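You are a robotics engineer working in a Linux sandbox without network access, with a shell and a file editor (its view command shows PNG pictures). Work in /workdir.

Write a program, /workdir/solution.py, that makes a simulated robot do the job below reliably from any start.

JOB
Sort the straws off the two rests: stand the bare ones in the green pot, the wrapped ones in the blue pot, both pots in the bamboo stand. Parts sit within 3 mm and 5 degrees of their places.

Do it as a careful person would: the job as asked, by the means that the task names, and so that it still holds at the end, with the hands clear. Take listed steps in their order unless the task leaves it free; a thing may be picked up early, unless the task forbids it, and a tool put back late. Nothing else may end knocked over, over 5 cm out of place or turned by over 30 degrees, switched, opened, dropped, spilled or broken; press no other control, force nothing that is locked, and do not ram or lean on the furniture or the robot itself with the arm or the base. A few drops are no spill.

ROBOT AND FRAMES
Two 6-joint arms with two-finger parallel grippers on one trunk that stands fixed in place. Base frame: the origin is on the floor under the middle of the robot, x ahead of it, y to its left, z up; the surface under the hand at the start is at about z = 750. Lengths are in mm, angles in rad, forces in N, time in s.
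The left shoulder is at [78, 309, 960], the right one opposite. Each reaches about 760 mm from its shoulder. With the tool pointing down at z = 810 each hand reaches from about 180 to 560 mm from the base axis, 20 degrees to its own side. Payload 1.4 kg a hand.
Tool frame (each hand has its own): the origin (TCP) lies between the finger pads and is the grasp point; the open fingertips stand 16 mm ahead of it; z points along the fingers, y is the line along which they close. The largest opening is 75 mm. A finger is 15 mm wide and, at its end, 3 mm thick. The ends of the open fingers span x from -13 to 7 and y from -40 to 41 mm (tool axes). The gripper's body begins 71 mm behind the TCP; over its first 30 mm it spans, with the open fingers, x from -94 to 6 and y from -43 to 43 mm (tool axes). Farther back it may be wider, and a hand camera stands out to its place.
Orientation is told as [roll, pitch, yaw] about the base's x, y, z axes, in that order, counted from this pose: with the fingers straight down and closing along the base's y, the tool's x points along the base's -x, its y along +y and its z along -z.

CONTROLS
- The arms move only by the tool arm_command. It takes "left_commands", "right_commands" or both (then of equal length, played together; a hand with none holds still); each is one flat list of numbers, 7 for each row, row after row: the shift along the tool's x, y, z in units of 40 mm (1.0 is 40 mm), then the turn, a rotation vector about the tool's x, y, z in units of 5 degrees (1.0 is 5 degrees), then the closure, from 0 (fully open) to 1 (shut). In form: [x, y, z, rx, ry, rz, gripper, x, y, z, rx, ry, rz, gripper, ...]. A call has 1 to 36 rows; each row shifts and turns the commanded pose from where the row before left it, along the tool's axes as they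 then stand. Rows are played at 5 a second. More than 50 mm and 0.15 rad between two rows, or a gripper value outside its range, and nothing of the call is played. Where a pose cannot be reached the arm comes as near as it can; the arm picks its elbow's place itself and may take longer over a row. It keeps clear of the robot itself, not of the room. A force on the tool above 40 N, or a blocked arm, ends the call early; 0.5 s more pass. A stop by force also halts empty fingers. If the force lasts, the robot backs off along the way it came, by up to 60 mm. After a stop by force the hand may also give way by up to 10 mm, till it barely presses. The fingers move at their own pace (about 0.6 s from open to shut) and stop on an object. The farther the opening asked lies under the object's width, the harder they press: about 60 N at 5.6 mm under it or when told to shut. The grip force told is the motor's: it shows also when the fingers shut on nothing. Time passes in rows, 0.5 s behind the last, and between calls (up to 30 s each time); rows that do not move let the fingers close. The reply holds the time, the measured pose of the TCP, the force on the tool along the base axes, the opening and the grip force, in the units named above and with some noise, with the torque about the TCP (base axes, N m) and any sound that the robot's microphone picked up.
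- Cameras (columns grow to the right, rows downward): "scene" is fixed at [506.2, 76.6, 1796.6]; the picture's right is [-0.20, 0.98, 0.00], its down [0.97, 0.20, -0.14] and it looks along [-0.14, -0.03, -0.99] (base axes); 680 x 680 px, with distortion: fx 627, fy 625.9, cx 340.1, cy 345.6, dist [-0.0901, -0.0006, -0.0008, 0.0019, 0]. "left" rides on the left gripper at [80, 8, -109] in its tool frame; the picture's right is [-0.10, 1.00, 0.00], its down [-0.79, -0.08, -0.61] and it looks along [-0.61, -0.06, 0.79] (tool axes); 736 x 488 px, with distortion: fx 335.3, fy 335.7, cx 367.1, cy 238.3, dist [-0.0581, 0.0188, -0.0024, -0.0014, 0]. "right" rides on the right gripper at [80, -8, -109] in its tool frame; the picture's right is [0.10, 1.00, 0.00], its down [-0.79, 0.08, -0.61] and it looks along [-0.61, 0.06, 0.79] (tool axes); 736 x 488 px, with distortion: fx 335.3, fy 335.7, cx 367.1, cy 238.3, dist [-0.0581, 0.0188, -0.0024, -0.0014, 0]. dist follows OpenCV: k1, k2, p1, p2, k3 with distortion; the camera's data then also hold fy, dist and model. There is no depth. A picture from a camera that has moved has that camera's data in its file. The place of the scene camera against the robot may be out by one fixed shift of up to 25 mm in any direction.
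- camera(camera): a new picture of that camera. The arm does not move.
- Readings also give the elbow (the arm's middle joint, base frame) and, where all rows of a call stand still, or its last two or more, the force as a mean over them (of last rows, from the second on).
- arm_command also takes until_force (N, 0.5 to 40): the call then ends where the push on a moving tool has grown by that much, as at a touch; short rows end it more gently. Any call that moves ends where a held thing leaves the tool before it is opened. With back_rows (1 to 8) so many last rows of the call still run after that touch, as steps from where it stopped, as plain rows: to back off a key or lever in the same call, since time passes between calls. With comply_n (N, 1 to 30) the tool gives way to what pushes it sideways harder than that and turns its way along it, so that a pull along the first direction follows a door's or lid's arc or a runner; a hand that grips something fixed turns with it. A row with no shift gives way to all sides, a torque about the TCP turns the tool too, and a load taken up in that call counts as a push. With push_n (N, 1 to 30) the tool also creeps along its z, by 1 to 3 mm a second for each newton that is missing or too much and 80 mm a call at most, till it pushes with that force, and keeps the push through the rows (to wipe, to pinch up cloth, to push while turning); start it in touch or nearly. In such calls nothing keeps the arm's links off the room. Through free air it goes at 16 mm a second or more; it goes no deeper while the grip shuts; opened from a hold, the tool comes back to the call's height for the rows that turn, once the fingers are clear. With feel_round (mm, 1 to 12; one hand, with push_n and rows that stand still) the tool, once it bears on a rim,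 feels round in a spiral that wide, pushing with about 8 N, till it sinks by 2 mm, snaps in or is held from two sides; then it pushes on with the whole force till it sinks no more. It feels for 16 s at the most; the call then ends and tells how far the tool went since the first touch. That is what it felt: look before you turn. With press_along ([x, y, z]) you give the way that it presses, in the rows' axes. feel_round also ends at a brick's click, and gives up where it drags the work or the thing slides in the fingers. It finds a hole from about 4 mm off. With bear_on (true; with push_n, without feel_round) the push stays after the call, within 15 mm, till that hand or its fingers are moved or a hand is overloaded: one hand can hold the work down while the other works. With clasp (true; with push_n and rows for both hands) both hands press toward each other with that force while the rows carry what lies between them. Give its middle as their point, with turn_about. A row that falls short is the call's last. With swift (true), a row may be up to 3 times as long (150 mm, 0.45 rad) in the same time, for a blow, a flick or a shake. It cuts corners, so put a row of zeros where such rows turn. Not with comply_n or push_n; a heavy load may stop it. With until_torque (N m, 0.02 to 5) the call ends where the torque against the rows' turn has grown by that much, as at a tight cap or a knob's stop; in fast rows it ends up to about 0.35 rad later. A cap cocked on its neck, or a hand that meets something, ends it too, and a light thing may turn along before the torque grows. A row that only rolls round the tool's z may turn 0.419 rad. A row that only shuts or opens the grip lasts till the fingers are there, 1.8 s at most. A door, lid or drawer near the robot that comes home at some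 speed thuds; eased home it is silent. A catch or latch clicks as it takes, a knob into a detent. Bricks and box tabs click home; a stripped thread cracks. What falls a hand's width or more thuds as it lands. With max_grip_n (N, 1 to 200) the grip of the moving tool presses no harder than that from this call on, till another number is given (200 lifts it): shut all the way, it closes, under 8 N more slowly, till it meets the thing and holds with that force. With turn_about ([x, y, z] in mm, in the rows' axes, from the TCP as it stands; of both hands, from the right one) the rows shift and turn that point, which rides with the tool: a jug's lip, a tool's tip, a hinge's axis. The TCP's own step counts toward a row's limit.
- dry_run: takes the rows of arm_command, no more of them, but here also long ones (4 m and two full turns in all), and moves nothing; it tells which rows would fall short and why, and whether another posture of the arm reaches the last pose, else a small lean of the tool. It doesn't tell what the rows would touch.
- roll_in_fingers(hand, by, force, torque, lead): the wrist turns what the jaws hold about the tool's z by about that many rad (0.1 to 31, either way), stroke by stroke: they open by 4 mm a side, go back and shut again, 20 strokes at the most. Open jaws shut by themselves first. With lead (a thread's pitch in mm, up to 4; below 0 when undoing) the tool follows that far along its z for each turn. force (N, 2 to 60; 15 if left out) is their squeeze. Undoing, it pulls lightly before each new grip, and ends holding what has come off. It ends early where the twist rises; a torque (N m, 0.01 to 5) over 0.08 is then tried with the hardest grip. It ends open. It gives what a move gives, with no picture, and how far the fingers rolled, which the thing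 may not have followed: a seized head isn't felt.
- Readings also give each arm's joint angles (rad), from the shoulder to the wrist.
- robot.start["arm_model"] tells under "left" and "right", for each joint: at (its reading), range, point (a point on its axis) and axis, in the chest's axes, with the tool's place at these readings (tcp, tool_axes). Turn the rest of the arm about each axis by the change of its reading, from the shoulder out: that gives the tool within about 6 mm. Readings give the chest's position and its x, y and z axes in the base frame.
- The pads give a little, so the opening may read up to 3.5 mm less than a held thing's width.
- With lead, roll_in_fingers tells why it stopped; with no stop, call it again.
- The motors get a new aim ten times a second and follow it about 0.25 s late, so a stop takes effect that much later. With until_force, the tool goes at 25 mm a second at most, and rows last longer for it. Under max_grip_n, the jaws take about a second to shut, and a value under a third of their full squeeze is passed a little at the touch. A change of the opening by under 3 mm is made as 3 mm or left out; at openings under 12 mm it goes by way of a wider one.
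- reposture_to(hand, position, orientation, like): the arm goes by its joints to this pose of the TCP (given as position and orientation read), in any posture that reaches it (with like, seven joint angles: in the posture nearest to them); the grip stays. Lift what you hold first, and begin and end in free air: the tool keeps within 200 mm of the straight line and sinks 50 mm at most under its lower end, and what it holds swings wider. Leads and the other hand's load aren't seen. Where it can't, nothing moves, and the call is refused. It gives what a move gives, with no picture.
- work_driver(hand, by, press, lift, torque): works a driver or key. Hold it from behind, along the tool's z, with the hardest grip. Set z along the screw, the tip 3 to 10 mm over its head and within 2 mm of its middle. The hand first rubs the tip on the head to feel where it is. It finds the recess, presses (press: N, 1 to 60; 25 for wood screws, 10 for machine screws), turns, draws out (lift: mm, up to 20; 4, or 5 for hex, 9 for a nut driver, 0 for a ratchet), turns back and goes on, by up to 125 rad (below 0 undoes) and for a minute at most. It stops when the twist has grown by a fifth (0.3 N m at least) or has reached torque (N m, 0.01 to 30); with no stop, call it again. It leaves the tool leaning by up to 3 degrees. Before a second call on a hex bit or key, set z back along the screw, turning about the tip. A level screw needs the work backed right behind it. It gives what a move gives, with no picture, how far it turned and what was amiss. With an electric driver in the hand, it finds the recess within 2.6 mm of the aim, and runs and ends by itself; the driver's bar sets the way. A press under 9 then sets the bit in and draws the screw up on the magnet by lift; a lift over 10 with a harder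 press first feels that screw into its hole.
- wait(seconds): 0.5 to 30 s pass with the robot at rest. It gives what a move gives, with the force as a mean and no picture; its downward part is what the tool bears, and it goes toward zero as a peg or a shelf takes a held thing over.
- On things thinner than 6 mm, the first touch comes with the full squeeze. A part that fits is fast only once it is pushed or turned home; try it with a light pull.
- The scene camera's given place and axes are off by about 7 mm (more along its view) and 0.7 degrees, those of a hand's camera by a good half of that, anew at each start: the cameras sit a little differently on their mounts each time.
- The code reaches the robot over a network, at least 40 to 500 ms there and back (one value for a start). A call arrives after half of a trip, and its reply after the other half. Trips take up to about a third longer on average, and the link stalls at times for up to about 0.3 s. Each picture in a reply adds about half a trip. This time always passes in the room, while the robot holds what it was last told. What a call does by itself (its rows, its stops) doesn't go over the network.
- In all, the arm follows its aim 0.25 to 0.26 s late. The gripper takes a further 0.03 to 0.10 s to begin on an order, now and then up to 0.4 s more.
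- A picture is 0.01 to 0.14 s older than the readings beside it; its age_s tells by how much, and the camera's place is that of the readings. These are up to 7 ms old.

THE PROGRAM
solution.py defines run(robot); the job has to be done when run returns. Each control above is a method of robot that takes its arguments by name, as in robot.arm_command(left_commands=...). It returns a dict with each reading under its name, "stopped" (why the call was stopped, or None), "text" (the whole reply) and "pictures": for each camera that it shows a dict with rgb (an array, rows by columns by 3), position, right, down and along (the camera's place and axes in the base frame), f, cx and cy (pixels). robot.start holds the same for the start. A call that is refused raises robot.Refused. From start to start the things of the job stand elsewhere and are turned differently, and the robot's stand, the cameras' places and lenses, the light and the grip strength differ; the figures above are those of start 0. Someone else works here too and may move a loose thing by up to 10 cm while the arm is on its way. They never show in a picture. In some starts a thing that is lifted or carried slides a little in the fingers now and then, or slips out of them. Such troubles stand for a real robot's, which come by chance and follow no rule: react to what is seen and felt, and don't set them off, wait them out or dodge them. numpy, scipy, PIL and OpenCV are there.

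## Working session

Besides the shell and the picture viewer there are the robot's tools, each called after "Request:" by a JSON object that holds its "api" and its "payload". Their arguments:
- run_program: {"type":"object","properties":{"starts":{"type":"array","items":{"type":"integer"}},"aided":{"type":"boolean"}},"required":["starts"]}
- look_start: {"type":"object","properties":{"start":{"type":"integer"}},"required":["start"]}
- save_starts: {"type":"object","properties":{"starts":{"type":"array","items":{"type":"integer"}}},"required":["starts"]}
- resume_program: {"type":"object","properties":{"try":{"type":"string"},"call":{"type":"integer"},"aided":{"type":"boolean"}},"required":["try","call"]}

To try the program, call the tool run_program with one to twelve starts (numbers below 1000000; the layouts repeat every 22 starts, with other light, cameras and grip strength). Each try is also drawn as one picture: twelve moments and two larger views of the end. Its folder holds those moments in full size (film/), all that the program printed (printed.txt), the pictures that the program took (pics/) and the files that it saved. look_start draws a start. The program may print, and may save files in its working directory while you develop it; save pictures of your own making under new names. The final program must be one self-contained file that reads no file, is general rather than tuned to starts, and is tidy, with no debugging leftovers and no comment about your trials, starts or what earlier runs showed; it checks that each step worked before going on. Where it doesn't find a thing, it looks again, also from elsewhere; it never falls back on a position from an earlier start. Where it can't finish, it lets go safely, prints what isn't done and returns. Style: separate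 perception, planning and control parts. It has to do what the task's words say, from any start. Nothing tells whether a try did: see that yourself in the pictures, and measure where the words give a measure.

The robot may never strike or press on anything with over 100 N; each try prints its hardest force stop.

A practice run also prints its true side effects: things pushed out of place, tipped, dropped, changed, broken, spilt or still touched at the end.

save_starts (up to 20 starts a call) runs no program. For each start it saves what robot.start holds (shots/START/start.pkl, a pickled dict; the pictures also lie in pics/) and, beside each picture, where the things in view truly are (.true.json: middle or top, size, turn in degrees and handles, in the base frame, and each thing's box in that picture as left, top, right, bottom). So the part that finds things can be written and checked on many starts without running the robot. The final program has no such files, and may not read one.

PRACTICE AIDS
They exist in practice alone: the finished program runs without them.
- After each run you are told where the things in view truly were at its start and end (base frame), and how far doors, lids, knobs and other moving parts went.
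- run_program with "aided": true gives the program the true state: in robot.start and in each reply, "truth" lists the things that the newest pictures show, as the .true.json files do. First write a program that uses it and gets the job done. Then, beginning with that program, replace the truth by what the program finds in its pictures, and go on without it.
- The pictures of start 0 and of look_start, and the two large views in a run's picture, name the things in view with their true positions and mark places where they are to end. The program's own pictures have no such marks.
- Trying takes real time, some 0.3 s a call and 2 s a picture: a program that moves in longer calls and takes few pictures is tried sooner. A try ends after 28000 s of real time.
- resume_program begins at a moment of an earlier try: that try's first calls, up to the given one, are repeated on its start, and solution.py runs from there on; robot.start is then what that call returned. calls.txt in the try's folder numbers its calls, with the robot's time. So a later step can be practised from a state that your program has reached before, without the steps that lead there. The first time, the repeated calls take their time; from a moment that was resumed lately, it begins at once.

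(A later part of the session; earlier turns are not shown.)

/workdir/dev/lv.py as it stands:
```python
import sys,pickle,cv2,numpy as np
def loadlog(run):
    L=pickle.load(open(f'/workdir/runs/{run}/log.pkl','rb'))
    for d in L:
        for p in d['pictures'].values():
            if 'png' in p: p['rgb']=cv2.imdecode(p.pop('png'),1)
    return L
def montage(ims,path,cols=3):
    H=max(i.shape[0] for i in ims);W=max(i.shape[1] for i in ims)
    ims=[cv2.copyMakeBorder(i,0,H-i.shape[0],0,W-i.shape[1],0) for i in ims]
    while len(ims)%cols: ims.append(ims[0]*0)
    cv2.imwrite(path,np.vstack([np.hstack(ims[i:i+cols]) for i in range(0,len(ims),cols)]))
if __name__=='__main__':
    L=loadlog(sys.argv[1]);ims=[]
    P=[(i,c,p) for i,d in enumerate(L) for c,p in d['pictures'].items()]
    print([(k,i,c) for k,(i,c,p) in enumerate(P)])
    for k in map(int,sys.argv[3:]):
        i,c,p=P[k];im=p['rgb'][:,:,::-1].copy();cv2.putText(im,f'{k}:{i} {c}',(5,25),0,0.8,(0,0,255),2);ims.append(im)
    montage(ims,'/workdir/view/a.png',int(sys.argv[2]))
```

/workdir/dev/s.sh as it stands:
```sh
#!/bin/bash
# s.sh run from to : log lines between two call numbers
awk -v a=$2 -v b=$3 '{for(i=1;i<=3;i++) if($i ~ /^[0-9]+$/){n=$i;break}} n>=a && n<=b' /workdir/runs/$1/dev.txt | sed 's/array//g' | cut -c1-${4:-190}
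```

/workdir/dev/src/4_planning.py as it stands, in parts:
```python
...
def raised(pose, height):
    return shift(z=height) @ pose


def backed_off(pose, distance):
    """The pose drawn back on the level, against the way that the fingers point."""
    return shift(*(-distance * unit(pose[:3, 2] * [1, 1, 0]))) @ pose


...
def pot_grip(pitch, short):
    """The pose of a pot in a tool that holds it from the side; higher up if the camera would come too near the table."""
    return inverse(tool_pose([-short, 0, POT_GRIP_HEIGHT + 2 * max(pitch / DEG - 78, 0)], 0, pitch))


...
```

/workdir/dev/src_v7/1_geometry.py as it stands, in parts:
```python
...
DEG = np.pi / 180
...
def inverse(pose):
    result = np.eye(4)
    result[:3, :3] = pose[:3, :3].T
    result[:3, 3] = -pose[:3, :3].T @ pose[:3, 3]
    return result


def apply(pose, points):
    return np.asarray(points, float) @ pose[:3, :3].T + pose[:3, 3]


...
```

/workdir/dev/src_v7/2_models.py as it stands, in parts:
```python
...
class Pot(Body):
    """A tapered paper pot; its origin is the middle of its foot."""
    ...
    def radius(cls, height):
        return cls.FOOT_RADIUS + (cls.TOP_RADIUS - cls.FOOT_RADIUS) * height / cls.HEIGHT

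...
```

View /workdir/runs/019_start164/film.png

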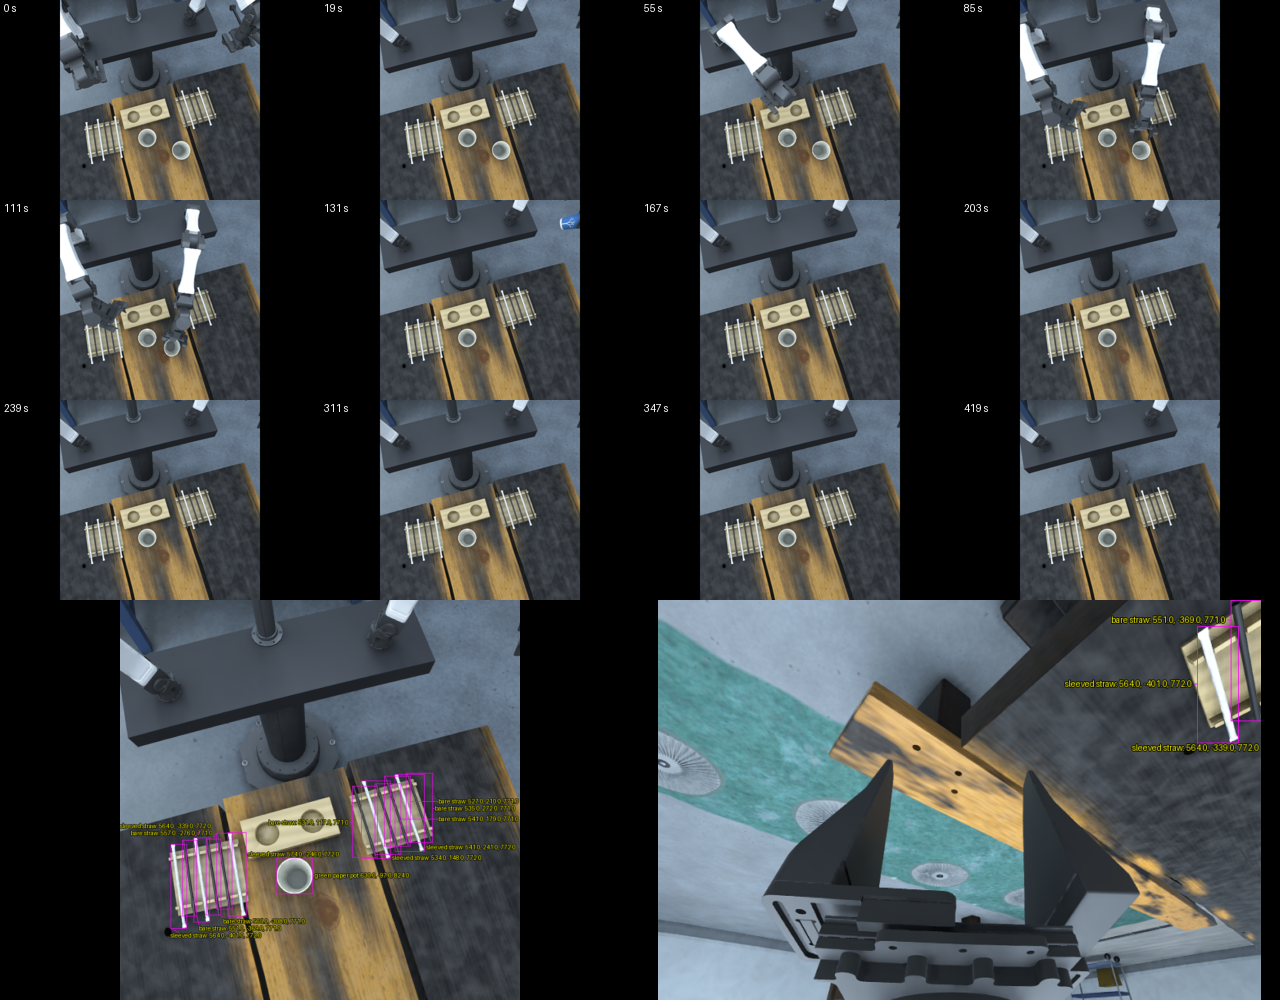

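```bash
cd /workdir/dev; cat v.py; cat t44.py; python t44.py 019_start164 44 73
```

```text
from lib import *
run=sys.argv[1];L=loadlog(run);ims=[];sc=float(sys.argv[3])
for i in map(int,sys.argv[4:]):
    while not L[i]['pictures']: i+=1
    for c,p in L[i]['pictures'].items():
        im=p['rgb'][:,:,::-1].copy();cv2.putText(im,f'{i} {c}',(5,25),0,0.8,(0,0,255),2);ims.append(cv2.resize(im,None,fx=sc,fy=sc,interpolation=cv2.INTER_AREA))
montage(ims,'/workdir/view/a.png',int(sys.argv[2]))
from lib import *
run,a,b=sys.argv[1],int(sys.argv[2]),int(sys.argv[3]);L=loadlog(run)
for i in range(a,b):
    d=L[i]
    if 'world' in d:
        w=undump(d['world']);print(i,[(p.name[0],p.place.round(1),round(np.arccos(p.axis[2])/DEG,1)) for p in w.all(Pot)])
    elif d['call']=='arm_command': print(i,'cmd',{k[:1]:len(v)//7 for k,v in d['args'].items() if 'commands' in k},[d[h+'_position'] for h in HANDS if h+'_commands' in d['args']])
44 cmd {'l': 3} [[697.0, 47.5, 828.2]]
45 cmd {'l': 6} [[723.0, 36.6, 829.3]]
46 cmd {'l': 5} [[723.2, 36.3, 829.2]]
47 cmd {'l': 4} [[722.3, 36.3, 838.8]]
48 cmd {'l': 3} [[722.2, 36.5, 843.3]]
49 cmd {'l': 8} [[696.9, 4.9, 845.0]]
50 [('g', array([634.4, -98.8, 750. ]), np.float64(0.0)), ('b', array([702.5,   1.1, 764.8]), np.float64(0.3))]
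51 [('g', array([634.4, -98.8, 750. ]), np.float64(0.0)), ('b', array([702.5,   1.1, 764.8]), np.float64(0.3))]
52 cmd {'l': 3} [[699.7, 2.8, 851.8]]
53 cmd {'l': 3} [[695.9, 2.7, 844.4]]
54 cmd {'l': 3} [[695.9, 2.9, 843.8]]
55 cmd {'l': 3} [[697.0, 3.7, 843.9]]
56 cmd {'l': 3} [[695.7, 4.3, 839.9]]
57 [('g', array([634.2, -99. , 750. ]), np.float64(0.0)), ('b', array([702.2,   0.4, 758.1]), np.float64(0.3))]
58 [('g', array([634.2, -99. , 750. ]), np.float64(0.0)), ('b', array([702.2,   0.4, 758.1]), np.float64(0.3))]
59 cmd {'l': 3} [[698.1, 4.6, 841.9]]
60 cmd {'l': 3} [[698.1, 4.7, 839.5]]
61 cmd {'l': 3} [[697.0, 4.1, 839.2]]
62 cmd {'l': 4} [[697.6, 5.1, 832.0]]
63 [('g', array([634.2, -99.1, 750. ]), np.float64(0.0)), ('b', array([702.5,   1.2, 748.6]), np.float64(0.6))]
64 [('g', array([634.2, -99.1, 750. ]), np.float64(0.0)), ('b', array([702.5,   1.2, 748.6]), np.float64(0.6))]
65 cmd {'l': 3} [[697.7, 5.1, 831.6]]
66 cmd {'l': 11} [[648.4, 38.0, 866.2]]
67 [('g', array([634.3, -99.1, 750. ]), np.float64(0.0)), ('b', array([702.3,  -0.4, 750. ]), np.float64(0.0))]
68 [('g', array([634.2, -99. , 750. ]), np.float64(0.0)), ('b', array([702.2,  -0.4, 750. ]), np.float64(0.0))]
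69 cmd {'l': 31} [[250.4, 561.7, 1018.7]]
70 cmd {'r': 25} [[251.6, -560.2, 1019.1]]
71 [('g', array([634.2, -98.7, 750. ]), np.float64(0.0)), ('b', array([702.2,   0. , 750. ]), np.float64(0.0))]
72 cmd {'l': 13} [[364.8, 315.5, 956.9]]
```

```bash
cd /workdir/dev; python v.py 019_start164 2 0.85 40 63 64 67 68 71; python - <<'E'
from lib import *
L=loadlog('019_start164')
for i in range(44,73):
    d=L[i];print(i,d['call'],d['left_position'],d['left_orientation'],d['left_grip_width'],d['left_finger_force'],d['left_force'])
E
```

```text
44 arm_command [697.0, 47.5, 828.2] [0.061, -1.077, -0.436] 75.0 0.0 [-4.8, 2.7, 0.4]
45 arm_command [723.0, 36.6, 829.3] [0.063, -1.08, -0.438] 75.0 0.0 [-6.0, 2.6, 1.2]
46 arm_command [723.2, 36.3, 829.2] [0.063, -1.082, -0.438] 66.2 18.8 [-9.3, 4.3, 1.3]
47 arm_command [722.3, 36.3, 838.8] [0.061, -1.075, -0.437] 62.9 4.1 [2.4, -1.2, -0.8]
48 arm_command [722.2, 36.5, 843.3] [0.056, -1.077, -0.433] 62.9 4.1 [5.8, -2.7, -1.5]
49 arm_command [696.9, 4.9, 845.0] [0.042, -1.081, -0.613] 62.9 4.5 [6.8, -3.2, -2.0]Traceback (most recent call last):
  File "<stdin>", line 4, in <module>
KeyError: 'left_position'
```

View /workdir/view/a.png

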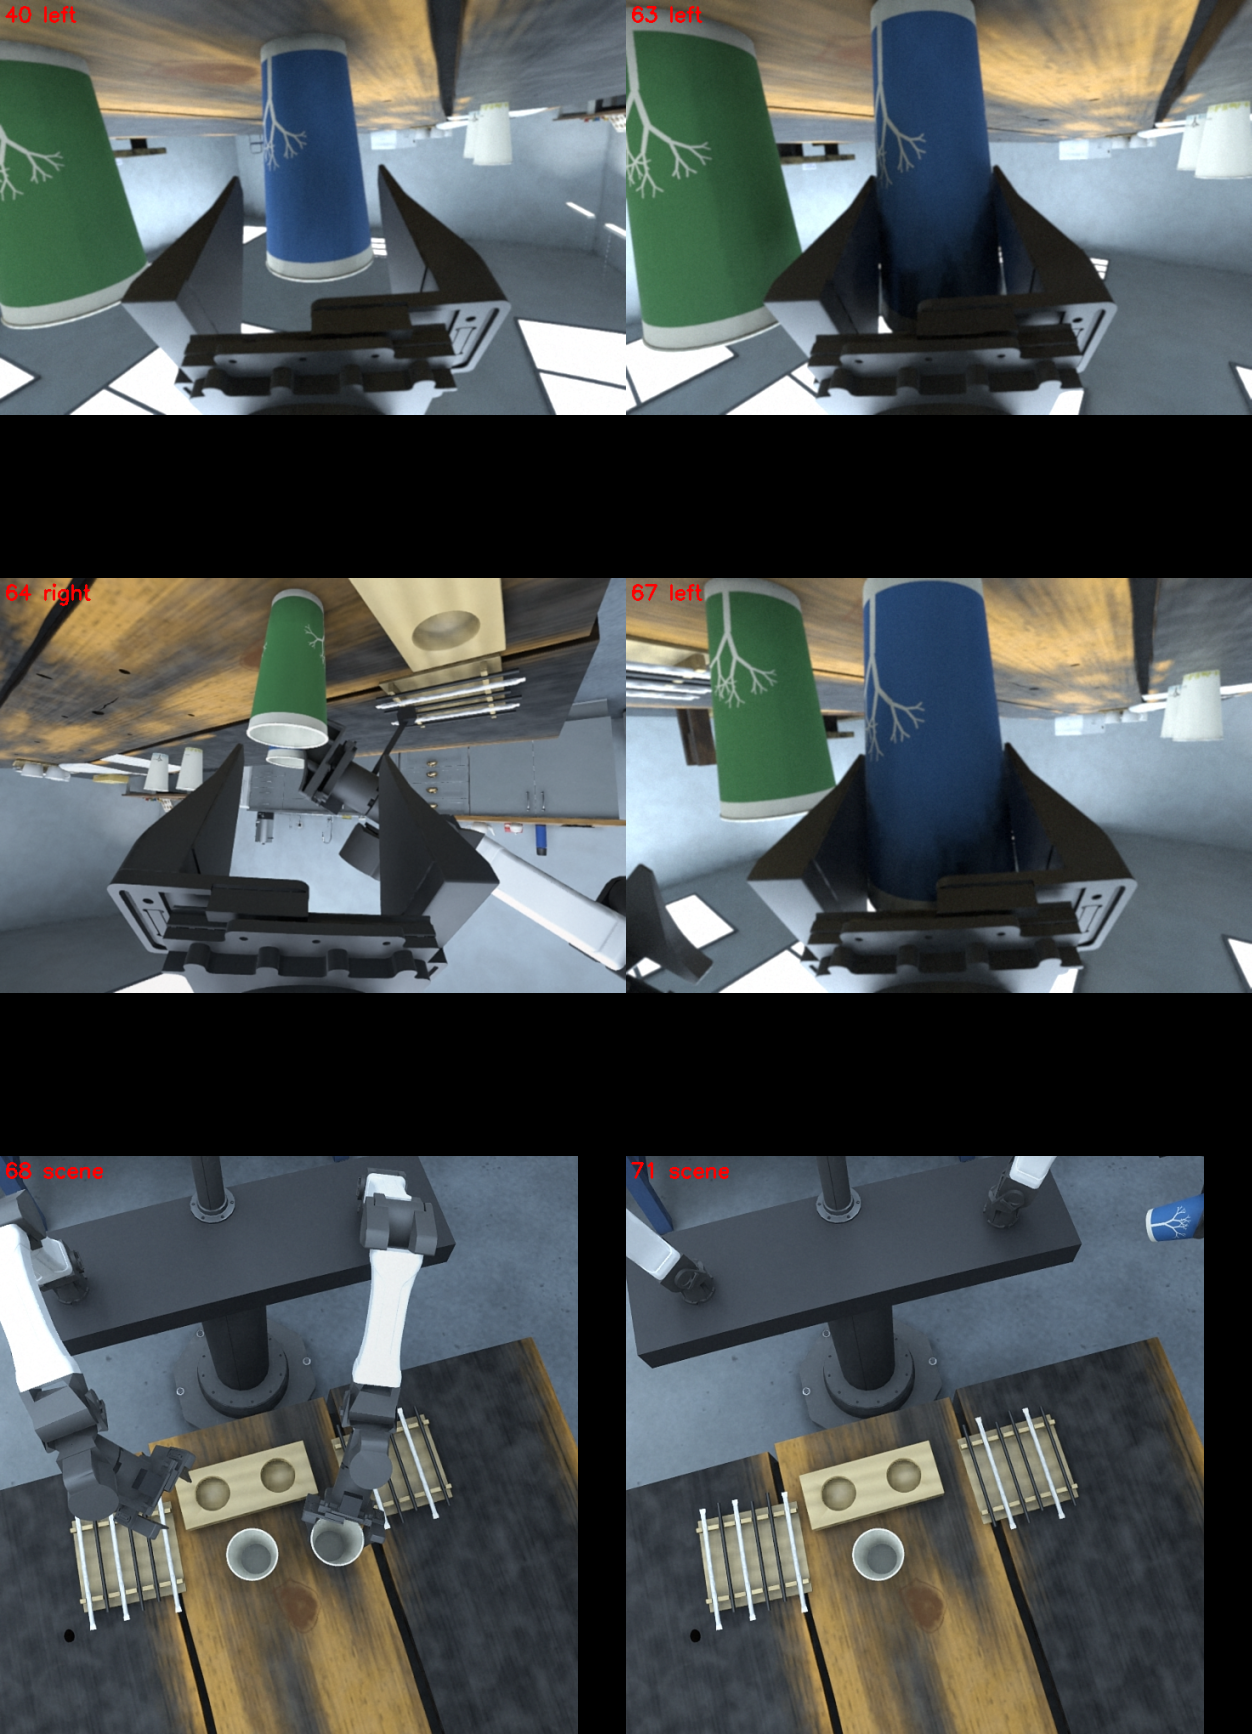

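```bash
cd /workdir/dev; ./s.sh 019_start172 0 92 | head -70; python t44.py 019_start172 30 92 | sed 's/array//g; s/np.float64//g'
```

```text
  found stand [449.8 -75.4 750. ]
  found rest [ 478.  -360.4  750. ]
  found rest [492.5 202.4 750. ]
  found pot [ 704.2 -154.7  750. ]
  found pot [585.2 -92.8 750. ]
POT 33 green pot right [721.1   0.  750. ]
  36 right green_pot=1.00 
  38 right green_pot=1.00 
  40 right green_pot=1.00 
  shut 43 63.1 4.8
  49 left *green_pot=1.00 stand=0.94 
  55 left *green_pot=1.00 stand=0.96 
  58 left *green_pot=1.00 stand=0.97 
  61 right green_pot=1.00 
  62 left bare_straw=0.00 green_pot=1.00 
  placed [ 0.2 -1.1  0.2]
SORT 63 right bare straw drop 38  t=23
  66 right rest=0.98 bare_straw=1.00 
  shut 70 6.4 9.8
  75 left *bare_straw=0.96 green_pot=1.00 lean 4.7  
  78 left *bare_straw=0.93 green_pot=1.00 lean 4.9  
   probe 80 scene b=0.93 g=1.00
  83 left *bare_straw=1.00 green_pot=1.00 lean 4.2  
SORT 85 right bare straw drop 38  t=26
  87 right rest=1.00 blue_pot=0.07 bare_straw=1.00 
TROUBLE 88 the blue pot is not where it was
RECOVER 88
STOCK 88
cpu 75 calls 250
30 [('g', ([ 695.6, -160.7,  750. ]), (0.0)), ('b', ([576.1, -99.1, 750. ]), (0.0))]
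31 cmd {'r': 13} [[366.3, -279.7, 885.4]]
32 [('g', ([ 695.8, -160.9,  750. ]), (0.0)), ('b', ([576.3, -99.2, 750. ]), (0.0))]
33 cmd {'r': 29} [[251.3, -560.1, 1019.6]]
34 cmd {'l': 26} [[493.1, 261.8, 929.7]]
35 cmd {'r': 30} [[659.0, -245.0, 937.5]]
36 [('g', ([ 695.5, -161.1,  750. ]), (0.0)), ('b', ([576. , -99.4, 750. ]), (0.0))]
37 cmd {'r': 6} [[662.0, -223.3, 889.7]]
38 [('g', ([ 695.4, -161.1,  750. ]), (0.0)), ('b', ([575.9, -99.4, 750. ]), (0.0))]
39 cmd {'r': 5} [[663.7, -223.7, 848.9]]
40 [('g', ([ 695.4, -161. ,  750. ]), (0.0)), ('b', ([576. , -99.3, 750. ]), (0.0))]
41 cmd {'r': 6} [[674.5, -197.5, 847.5]]
42 cmd {'r': 6} [[685.3, -169.4, 849.6]]
43 cmd {'r': 5} [[686.2, -169.2, 849.7]]
44 cmd {'r': 4} [[685.3, -169.0, 861.1]]
45 cmd {'r': 3} [[686.7, -168.9, 865.7]]
46 cmd {'r': 36} [[698.8, -62.5, 1000.5]]
47 cmd {'r': 29} [[706.4, 1.2, 870.1]]
48 [('b', ([576. , -99.4, 750. ]), (0.0)), ('g', ([719.2,  -2.3, 765.9]), (0.7))]
49 [('b', ([576. , -99.4, 750. ]), (0.0)), ('g', ([719.2,  -2.3, 765.9]), (0.7))]
50 cmd {'r': 3} [[707.7, 3.3, 872.0]]
51 cmd {'r': 3} [[706.1, 3.0, 867.0]]
52 cmd {'r': 3} [[707.2, 2.7, 869.8]]
53 cmd {'r': 4} [[706.5, 3.6, 863.3]]
54 [('b', ([576.3, -99.7, 750. ]), (0.0)), ('g', ([720. ,   0.7, 760.2]), (0.3))]
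55 [('b', ([576.3, -99.7, 750. ]), (0.0)), ('g', ([720. ,   0.7, 760.2]), (0.3))]
56 cmd {'r': 4} [[707.2, 3.1, 853.3]]
57 [('b', ([576.4, -99.8, 750. ]), (0.0)), ('g', ([721.3,  -0.2, 749.8]), (0.2))]
58 [('b', ([576.4, -99.8, 750. ]), (0.0)), ('g', ([721.3,  -0.2, 749.8]), (0.2))]
59 cmd {'r': 3} [[707.3, 3.2, 852.6]]
60 cmd {'r': 11} [[649.7, 10.9, 887.5]]
61 [('b', ([576.5, -99.9, 750. ]), (0.0)), ('g', ([722.3,   0.1, 750. ]), (0.0))]
62 [('b', ([576.3, -99.8, 750. ]), (0.0)), ('g', ([721.9,  -1. , 750.5]), (0.1))]
63 cmd {'r': 4} [[631.8, 16.4, 940.7]]
64 cmd {'l': 5} [[494.1, 260.4, 1002.8]]
65 cmd {'r': 27} [[519.7, -326.2, 839.8]]
66 [('b', ([576.3, -99.9, 750. ]), (0.0)), ('g', ([721.3,  -1. , 750.2]), (0.1))]
67 cmd {'r': 4} [[553.7, -329.7, 808.7]]
68 cmd {'r': 4} [[553.5, -330.0, 794.2]]
69 cmd {'r': 5} [[553.9, -329.9, 776.8]]
70 cmd {'r': 5} [[554.7, -329.8, 776.1]]
71 cmd {'r': 9} [[550.0, -329.8, 835.0]]
72 cmd {'l': 6} [[547.6, 196.3, 1039.9]]
73 cmd {'r': 30} [[707.5, -2.0, 1158.7]]
74 [('b', ([ 576.3, -100.1,  750. ]), (0.0)), ('g', ([721.4,  -1.4, 750.2]), (0.2))]
75 [('b', ([ 576.3, -100.1,  750. ]), (0.0)), ('g', ([721.4,  -1.4, 750.2]), (0.2))]
76 cmd {'r': 6} [[711.6, -1.6, 1153.7]]
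77 [('b', ([ 576.3, -100.1,  750. ]), (0.0)), ('g', ([721.3,  -1.4, 750.1]), (0.2))]
78 [('b', ([ 576.3, -100.1,  750. ]), (0.0)), ('g', ([721.3,  -1.4, 750.1]), (0.2))]
79 cmd {'r': 5} [[710.9, -2.0, 1100.8]]
80 [('b', ([ 576.3, -100.2,  750. ]), (0.0)), ('g', ([721.3,  -1.4, 750.1]), (0.2))]
81 cmd {'r': 9} [[710.7, -1.7, 988.6]]
82 [('b', ([ 576.3, -100.2,  750. ]), (0.0)), ('g', ([721.3,  -1.4, 750.1]), (0.2))]
83 [('b', ([ 576.3, -100.2,  750. ]), (0.0)), ('g', ([721.3,  -1.4, 750.1]), (0.2))]
84 cmd {'r': 3} [[710.6, -1.7, 988.5]]
85 cmd {'r': 7} [[655.0, -27.6, 1005.6]]
86 cmd {'r': 29} [[518.3, -358.9, 839.3]]
87 [('b', ([ 576.3, -100.2,  750. ]), (0.0)), ('g', ([721.2,  -1.3, 750.1]), (0.2))]
88 [('b', ([ 576.2, -100.3,  750. ]), (0.0)), ('g', ([721.6,  -2.5, 750.1]), (0.2))]
89 cmd {'l': 25} [[249.3, 559.7, 1019.9]]
90 cmd {'r': 16} [[250.8, -560.4, 1017.6]]
91 [('b', ([ 576. , -100.6,  750. ]), (0.0)), ('g', ([720.9,  -2.7, 750.1]), (0.2))]
```

View /workdir/runs/019_start172/film.png

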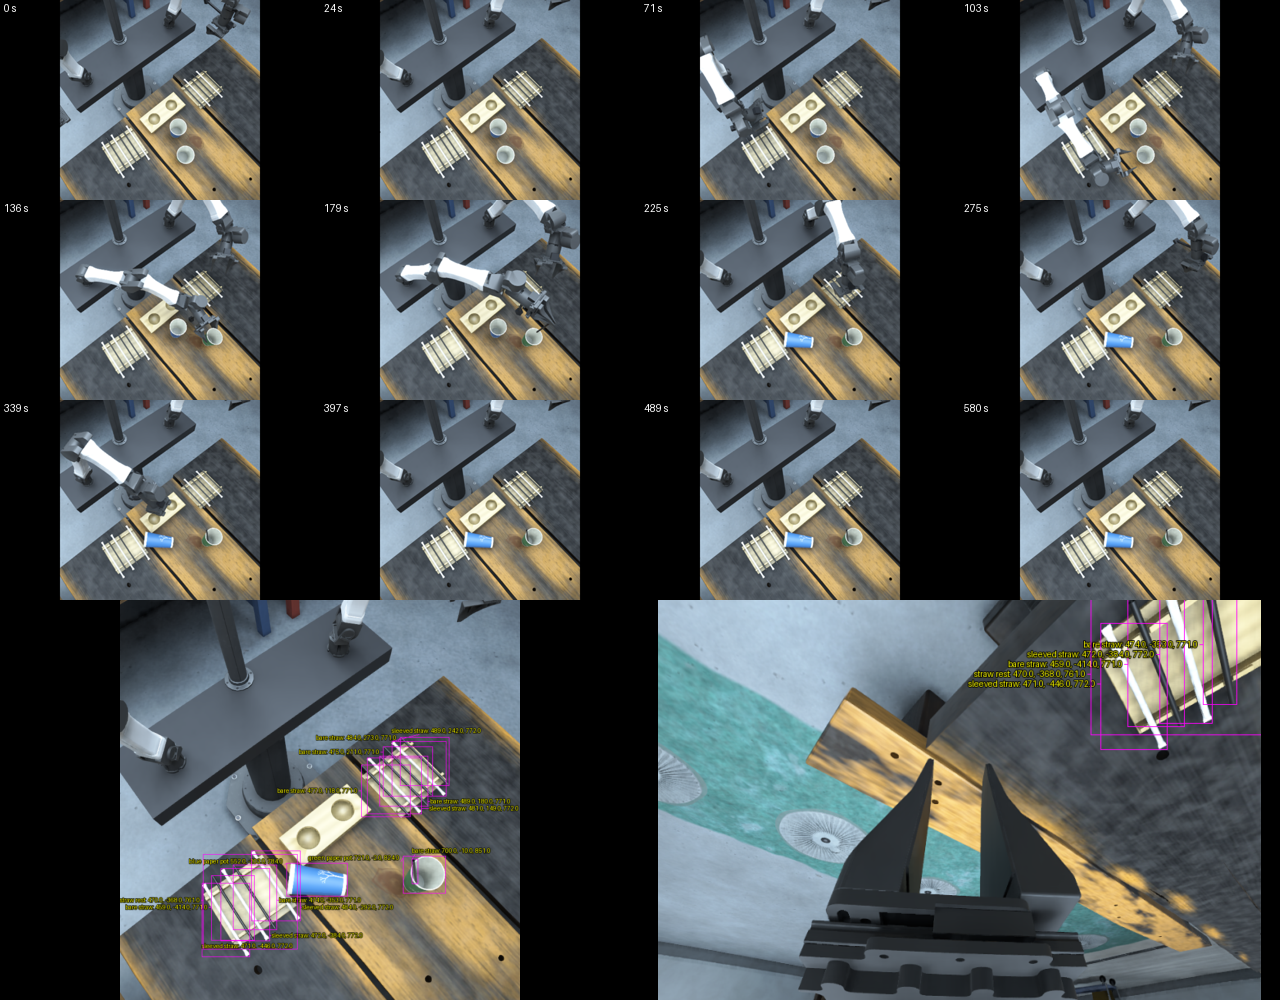

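```bash
cd /workdir/dev; cat t30.py; cat lib.py; python t30.py 019_start172 right 83 84 87; python v.py 019_start172 2 0.85 80 82 83 87 88
```

```text
from lib import *
run,n,k,a,b=sys.argv[1],sys.argv[2],*map(int,sys.argv[3:6])
L=loadlog(run);w=undump(L[k]['world']);h=w.hands[n]
for t in w.things():
    if isinstance(t,Pot): print(t.name,t.place,len(t.straws))
names=['fing']*4+['body','motors','lens','stalk']
for q in range(a,b+1):
    c=L[q]['args'].get(n+'_commands')
    if not c: continue
    p=q-1
    while n+'_position' not in L[p]: p-=1
    T=read_pose(L[p],n);print('call',q,L[q]['text'].split('\n')[0][:80],[l for l in L[q]['text'].split('\n') if 'heard' in l or 'hardest' in l])
    for r in np.array(c).reshape(-1,7):
        T=T@from_twist(np.r_[r[3:6]*5*DEG,r[:3]*40]);jj=ideal_joints(h.side,T)
        tool=arm_frames(h.side,jj,h.state)[3]
        out=[]
        for t in w.all(Pot):
            parts=Hand.fingers(27)+[Hand.BODY,Hand.MOTORS,Hand.LENS,Hand.STALK]
            g=[t.distance(apply(tool,cloud(p_,8))).min() for p_ in parts]+[t.distance(apply(P,cloud(s_,12))).min() for P,s_ in h.links(jj)[1:]]
            out.append('%s %s %.0f'%(t.name,(names+['fore','wrist','wmotor'])[np.argmin(g)],min(g)))
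        print(tool[:3,3].round(),tool[:3,2],jj,out)
import sys,glob,pickle,json,time
sys.path.insert(0,'/workdir/dev')
for f in sorted(glob.glob('/workdir/dev/src/*.py')): exec(compile(open(f).read(),f,'exec'))
np.set_printoptions(precision=2,suppress=True,linewidth=170)
from lv import montage,loadlog
def load(s): return pickle.load(open(f'/workdir/shots/{s}/start.pkl','rb'))
from trk import truth
def draw(world,view,bodies=None):
    im=np.clip(view.lens['rgb'],0,255).astype(np.uint8)[:,:,::-1].copy()
    o=Outline(world,view,bodies or world.things());d,f=world._nearest_edges(view,o,np.full(len(o.pixels),3.))
    for p,g in zip(o.pixels,f&(abs(d)<1.3)): cv2.circle(im,tuple((p*8).astype(int)),9,(0,255,0) if g else (0,0,255),-1,cv2.LINE_AA,3)
    return im
STANDS={0:(445,20),4:(395,-80),5:(495,-30),6:(495,-130),9:(445,-30),10:(495,-80),11:(495,-30),13:(495,-30),16:(445,20),17:(445,-130),21:(445,-30)}
RESTS={7:[(412,225,-90)],10:[(562,-325,-95)],11:[(565,-270,-95)],12:[(410,190,-90)],18:[(490,190,-90)],19:[(385,180,-90)],20:[(480,150,-90)]}
def trueworld(s):
    d=load(s);w=World(d);tr=truth(s%22)
    for h in w.hands.values(): h.joints=solve_joints(h.side,tool_pose([200,h.side*540,1000],h.side*60*DEG,10*DEG),NO_ERROR)
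    if 'stand' not in tr: tr['stand']=('stand',np.r_[STANDS[s%22],-np.pi/2],None)
    for x,y,a in RESTS.get(s%22,[]): tr['restL' if y>0 else 'restR']=('rest',np.array([x,y,a*DEG]),None)
    for k,(kind,p,ex) in tr.items():
        T=shift(p[0],p[1],TABLE)@turn('z',p[2])
        b=w.add({'stand':Stand,'rest':Rest}.get(kind,Pot)(k,T),ON_TABLE)
        if kind=='rest':
            for u,c in zip(Rest.NOTCHES,'bwbbwb' if k=='restL' else 'wbwbbw'): w.add(Straw(c=='w',shift(u,0,Rest.STRAW_HEIGHT)@turn('x',np.pi/2),b),ON_TABLE)
        if kind in('green','blue'): b.colour=GREEN if kind=='green' else BLUE
    return w
def undump(d):
    w=World.__new__(World);w.covariance=d['cov'].copy();w.random=np.random.default_rng(0);w.bodies=[]
    for k,v in d['bodies']:
        b=Straw(v['wrapped'],None) if k=='Straw' else globals()[k].__new__(globals()[k]);vars(b).update(v);w.bodies.append(b)
    for b in w.bodies:
        if isinstance(b.parent,int): b.parent=w.bodies[b.parent]
        if isinstance(b,Pot): b.straws=[Straw(x,None) for x in b.straws]
    w.hands={b.name:b for b in w.bodies if isinstance(b,Hand)}
    w.cameras={b.name.split()[0]:b for b in w.bodies if type(b) is Body}
    return w
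def at(L,i):
    w=undump(L[i]['world']);c,p=next(iter(L[i]['pictures'].items()));return w,View(p,w.cameras[c])
blue pot [ 576.33 -100.17  750.  ] 0
green pot [721.28  -1.36 750.11] 0
call 84 clock: 191.9 []
[720.  -2. 978.] [0.91 0.41 0.09] [ 0.43  1.    1.24 -0.79  1.56  0.04] ['blue pot lens 8', 'green pot lens 53']
[720.  -2. 978.] [0.91 0.41 0.09] [ 0.43  1.    1.24 -0.79  1.56  0.04] ['blue pot lens 8', 'green pot lens 53']
[720.  -2. 978.] [0.91 0.41 0.09] [ 0.43  1.    1.24 -0.79  1.56  0.04] ['blue pot lens 8', 'green pot lens 53']
call 85 clock: 194.2 []
[713.  -6. 980.] [0.91 0.41 0.07] [ 0.43  0.95  1.29 -0.78  1.57  0.04] ['blue pot lens -3', 'green pot lens 63']
[702. -11. 984.] [0.91 0.41 0.04] [ 0.43  0.89  1.35 -0.75  1.57  0.04] ['blue pot lens -11', 'green pot body 73']
[690. -16. 988.] [0.91 0.41 0.  ] [ 0.43  0.82  1.42 -0.72  1.57  0.04] ['blue pot lens -14', 'green pot body 81']
[678. -22. 992.] [ 0.91  0.41 -0.04] [ 0.43  0.76  1.48 -0.67  1.57  0.03] ['blue pot lens -5', 'green pot fing 86']
[668. -26. 995.] [ 0.91  0.41 -0.07] [ 0.43  0.71  1.53 -0.63  1.57  0.03] ['blue pot lens 2', 'green pot fing 89']
[661. -30. 998.] [ 0.91  0.41 -0.09] [ 0.43  0.67  1.55 -0.6   1.57  0.03] ['blue pot lens 7', 'green pot fing 91']
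[661. -30. 998.] [ 0.91  0.41 -0.09] [ 0.43  0.67  1.55 -0.6   1.57  0.03] ['blue pot lens 7', 'green pot fing 91']
call 86 clock: 201.4 []
[ 660.  -29. 1012.] [ 0.91  0.41 -0.08] [ 0.42  0.65  1.54 -0.58  1.56  0.04] ['blue pot lens 20', 'green pot fing 106']
[ 657.  -31. 1037.] [ 0.91  0.41 -0.08] [ 0.43  0.61  1.51 -0.51  1.56  0.04] ['blue pot lens 45', 'green pot lens 130']
[ 651.  -33. 1064.] [ 0.91  0.41 -0.08] [ 0.43  0.55  1.49 -0.43  1.56  0.04] ['blue pot lens 72', 'green pot lens 134']
[ 644.  -35. 1088.] [ 0.91  0.41 -0.07] [ 0.43  0.51  1.46 -0.36  1.56  0.04] ['blue pot lens 96', 'green pot lens 138']
[ 638.  -38. 1105.] [ 0.91  0.41 -0.07] [ 0.43  0.47  1.45 -0.31  1.56  0.04] ['blue pot lens 112', 'green pot lens 143']
[ 638.  -38. 1105.] [ 0.91  0.41 -0.07] [ 0.43  0.47  1.45 -0.31  1.56  0.04] ['blue pot lens 112', 'green pot lens 143']
[ 643.  -50. 1095.] [ 0.91  0.39 -0.12] [ 0.41  0.48  1.43 -0.26  1.56  0.04] ['blue pot lens 109', 'green pot lens 148']
[ 647.  -66. 1084.] [ 0.91  0.37 -0.17] [ 0.38  0.49  1.41 -0.2   1.56  0.03] ['blue pot lens 104', 'green pot lens 154']
[ 651.  -85. 1070.] [ 0.91  0.33 -0.23] [ 0.35  0.5   1.39 -0.12  1.56  0.03] ['blue pot lens 100', 'green pot fing 162']
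[ 654. -108. 1055.] [ 0.91  0.29 -0.3 ] [ 0.31  0.51  1.37 -0.04  1.56  0.03] ['blue pot lens 95', 'green pot fing 146']
[ 654. -132. 1040.] [ 0.89  0.25 -0.38] [0.28 0.53 1.34 0.05 1.56 0.02] ['blue pot lens 92', 'green pot fing 129']
[ 652. -159. 1024.] [ 0.86  0.21 -0.46] [0.23 0.54 1.32 0.15 1.56 0.02] ['blue pot lens 89', 'green pot fing 113']
[ 647. -186. 1009.] [ 0.83  0.16 -0.54] [0.19 0.56 1.29 0.26 1.56 0.01] ['blue pot lens 87', 'green pot fing 123']
[ 639. -213.  995.] [ 0.78  0.12 -0.61] [0.15 0.57 1.26 0.36 1.56 0.01] ['blue pot fing 81', 'green pot fing 144']
[ 629. -239.  982.] [ 0.73  0.08 -0.68] [0.11 0.59 1.23 0.47 1.56 0.  ] ['blue pot fing 81', 'green pot body 159']
[ 616. -264.  971.] [ 0.67  0.05 -0.74] [0.06 0.6  1.2  0.57 1.56 0.  ] ['blue pot fing 89', 'green pot body 169']
[ 601. -287.  962.] [ 0.6   0.02 -0.8 ] [ 0.02  0.61  1.18  0.67  1.56 -0.  ] ['blue pot fing 100', 'green pot body 185']
[ 586. -307.  955.] [ 0.54 -0.   -0.84] [-0.02  0.63  1.15  0.76  1.56 -0.01] ['blue pot body 106', 'green pot body 208']
[ 571. -325.  950.] [ 0.47 -0.02 -0.88] [-0.05  0.64  1.13  0.85  1.56 -0.01] ['blue pot body 118', 'green pot body 229']
[ 557. -339.  946.] [ 0.42 -0.03 -0.91] [-0.08  0.65  1.11  0.92  1.56 -0.02] ['blue pot body 131', 'green pot body 247']
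[ 545. -351.  944.] [ 0.36 -0.03 -0.93] [-0.11  0.66  1.09  0.99  1.56 -0.02] ['blue pot body 143', 'green pot body 261']
[ 535. -359.  942.] [ 0.32 -0.03 -0.95] [-0.13  0.67  1.08  1.04  1.56 -0.02] ['blue pot body 153', 'green pot body 273']
[ 535. -359.  942.] [ 0.32 -0.03 -0.95] [-0.13  0.67  1.08  1.04  1.56 -0.02] ['blue pot body 153', 'green pot body 273']
[ 534. -359.  926.] [ 0.29 -0.03 -0.96] [-0.13  0.7   1.07  1.04  1.56 -0.02] ['blue pot body 154', 'green pot body 274']
[ 532. -359.  902.] [ 0.24 -0.02 -0.97] [-0.13  0.76  1.07  1.04  1.56 -0.02] ['blue pot body 157', 'green pot body 276']
[ 529. -358.  875.] [ 0.18 -0.01 -0.98] [-0.13  0.82  1.07  1.04  1.56 -0.02] ['blue pot body 159', 'green pot fore 278']
[ 524. -358.  852.] [ 0.13 -0.01 -0.99] [-0.13  0.88  1.07  1.04  1.56 -0.02] ['blue pot fore 160', 'green pot fore 277']
[ 520. -357.  836.] [ 0.09 -0.   -1.  ] [-0.13  0.91  1.06  1.04  1.56 -0.02] ['blue pot fore 160', 'green pot wrist 278']
[ 520. -357.  836.] [ 0.09 -0.   -1.  ] [-0.13  0.91  1.06  1.04  1.56 -0.02] ['blue pot fore 160', 'green pot wrist 278']
```

View /workdir/view/a.png

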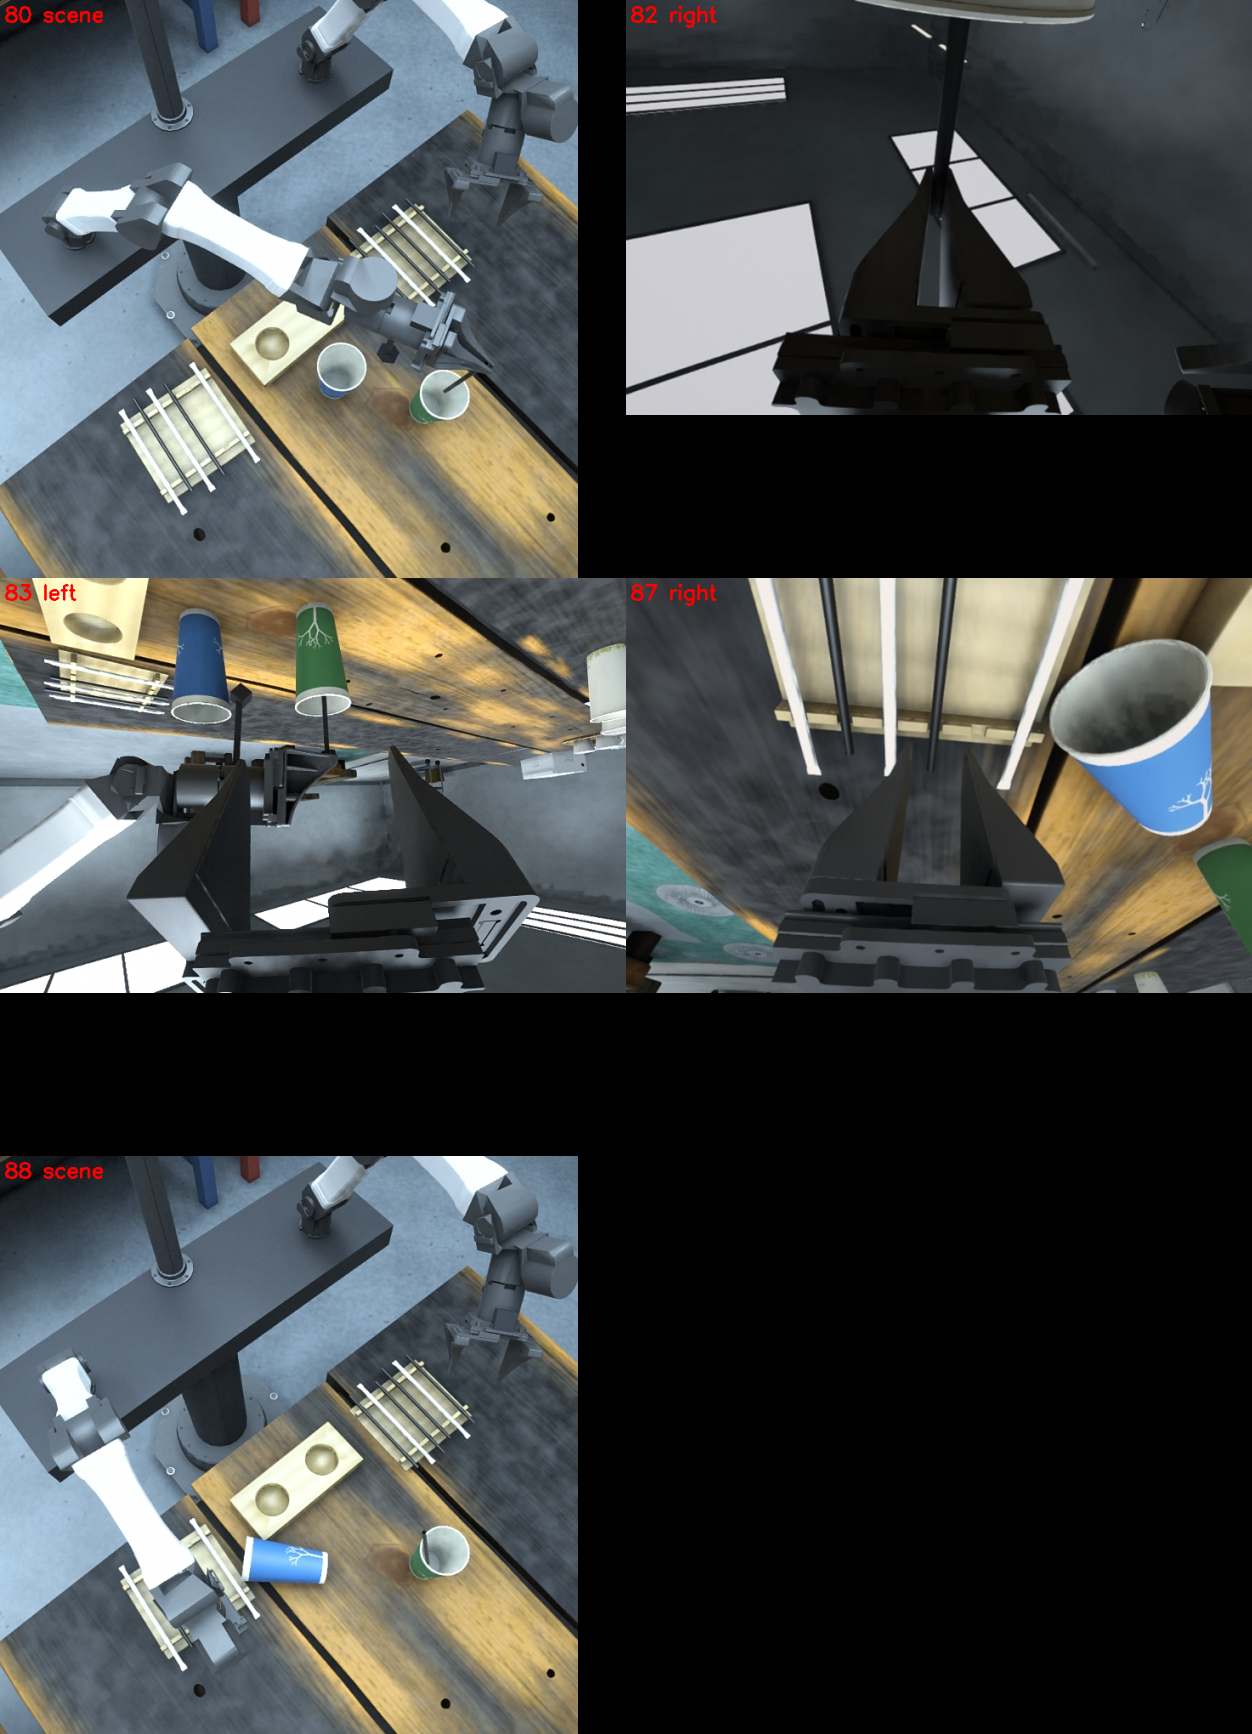

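```bash
cd /workdir/dev; cat > t45.py <<'E'
from lib import *
# inner face of an open finger, as a polygon in tool x,z
poly=np.array([(5.4,14.7),(-5.4,14.8),(-19.4,-0.7),(-49.2,-32.6),(-70,-54),(5.9,-54)])
pts=np.vstack([np.linspace(a,b,40) for a,b in zip(poly,np.roll(poly,-1,0))])
F=np.c_[pts[:,0],np.full(len(pts),37.5),pts[:,1]]
def gap(T):
    p=apply(T,F);z=p[:,2];r=np.where(z>145.5,41.2,Pot.radius(z));d=np.hypot(p[:,0],p[:,1])-r
    return np.where(z>148.4,np.hypot(np.maximum(d,0),z-148.4),d).min()
for pitch in (56,60,62,64,67,70,74,78,82):
  for short in (8,12):
    hold=inverse(pot_grip(pitch*DEG,short))
    print(pitch,short,'rising',np.array([gap(raised(backed_off(hold,58*s),40*s)) for s in (0,.05,.1,.2,.3,.4)]).round(1),'level',np.array([gap(backed_off(hold,s)) for s in (3,6,12,20)]).round(1),
     'lower10',round(gap(raised(hold,-10)),1))
E
python t45.py; grep -h "placed" ../runs/01[5-9]*/dev.txt | wc -l
```

```text
56 8 rising [-2.9 -2.3 -1.7  0.2  2.5  4.6] level [-2.2 -1.3  1.1  4.8] lower10 -2.5
56 12 rising [-1.9 -1.1 -0.2  2.1  4.3  6.4] level [-0.9  0.3  3.1  6.3] lower10 -1.3
60 8 rising [-1.9 -1.1 -0.2  1.8  2.9  4.5] level [-0.9  0.3  2.5  4.7] lower10 -0.9
60 12 rising [-0.5  0.5  1.5  2.8  4.1  6.2] level [0.8 2.  3.6 6.1] lower10 0.7
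62 8 rising [-1.1 -0.3  0.6  1.9  2.9  4.4] level [0.  1.2 2.6 4.6] lower10 0.1
62 12 rising [0.5 1.3 1.8 2.8 4.1 6.1] level [1.4 2.2 3.5 6. ] lower10 1.6
64 8 rising [-0.3  0.6  1.   1.9  2.8  4.3] level [0.8 1.4 2.6 4.5] lower10 0.9
64 12 rising [1.  1.4 1.9 2.7 4.  6. ] level [1.6 2.2 3.5 5.9] lower10 1.8
67 8 rising [0.5 0.8 1.2 1.9 2.7 4.2] level [1.  1.6 2.6 4.4] lower10 1.3
67 12 rising [1.2 1.6 1.9 2.6 3.9 5.9] level [1.8 2.3 3.4 5.8] lower10 2.0
70 8 rising [0.7 1.  1.3 1.9 2.6 4.2] level [1.2 1.7 2.6 4.4] lower10 1.5
70 12 rising [1.4 1.7 1.9 2.6 3.8 5.8] level [1.8 2.3 3.3 5.8] lower10 2.2
74 8 rising [1.  1.2 1.4 1.8 2.6 4.1] level [1.4 1.8 2.6 4.3] lower10 1.8
74 12 rising [1.5 1.7 1.9 2.5 3.8 5.8] level [1.9 2.3 3.2 5.7] lower10 2.3
78 8 rising [1.1 1.3 1.5 1.8 2.5 4. ] level [1.5 1.8 2.5 4.2] lower10 1.9
78 12 rising [1.6 1.7 1.9 2.4 3.7 5.7] level [1.9 2.3 3.2 5.7] lower10 2.4
82 8 rising [0.6 0.7 0.8 1.1 1.8 3.4] level [0.9 1.2 1.8 3.5] lower10 1.4
82 12 rising [1.  1.1 1.2 1.7 3.  5.1] level [1.3 1.6 2.5 5. ] lower10 1.8
105
```

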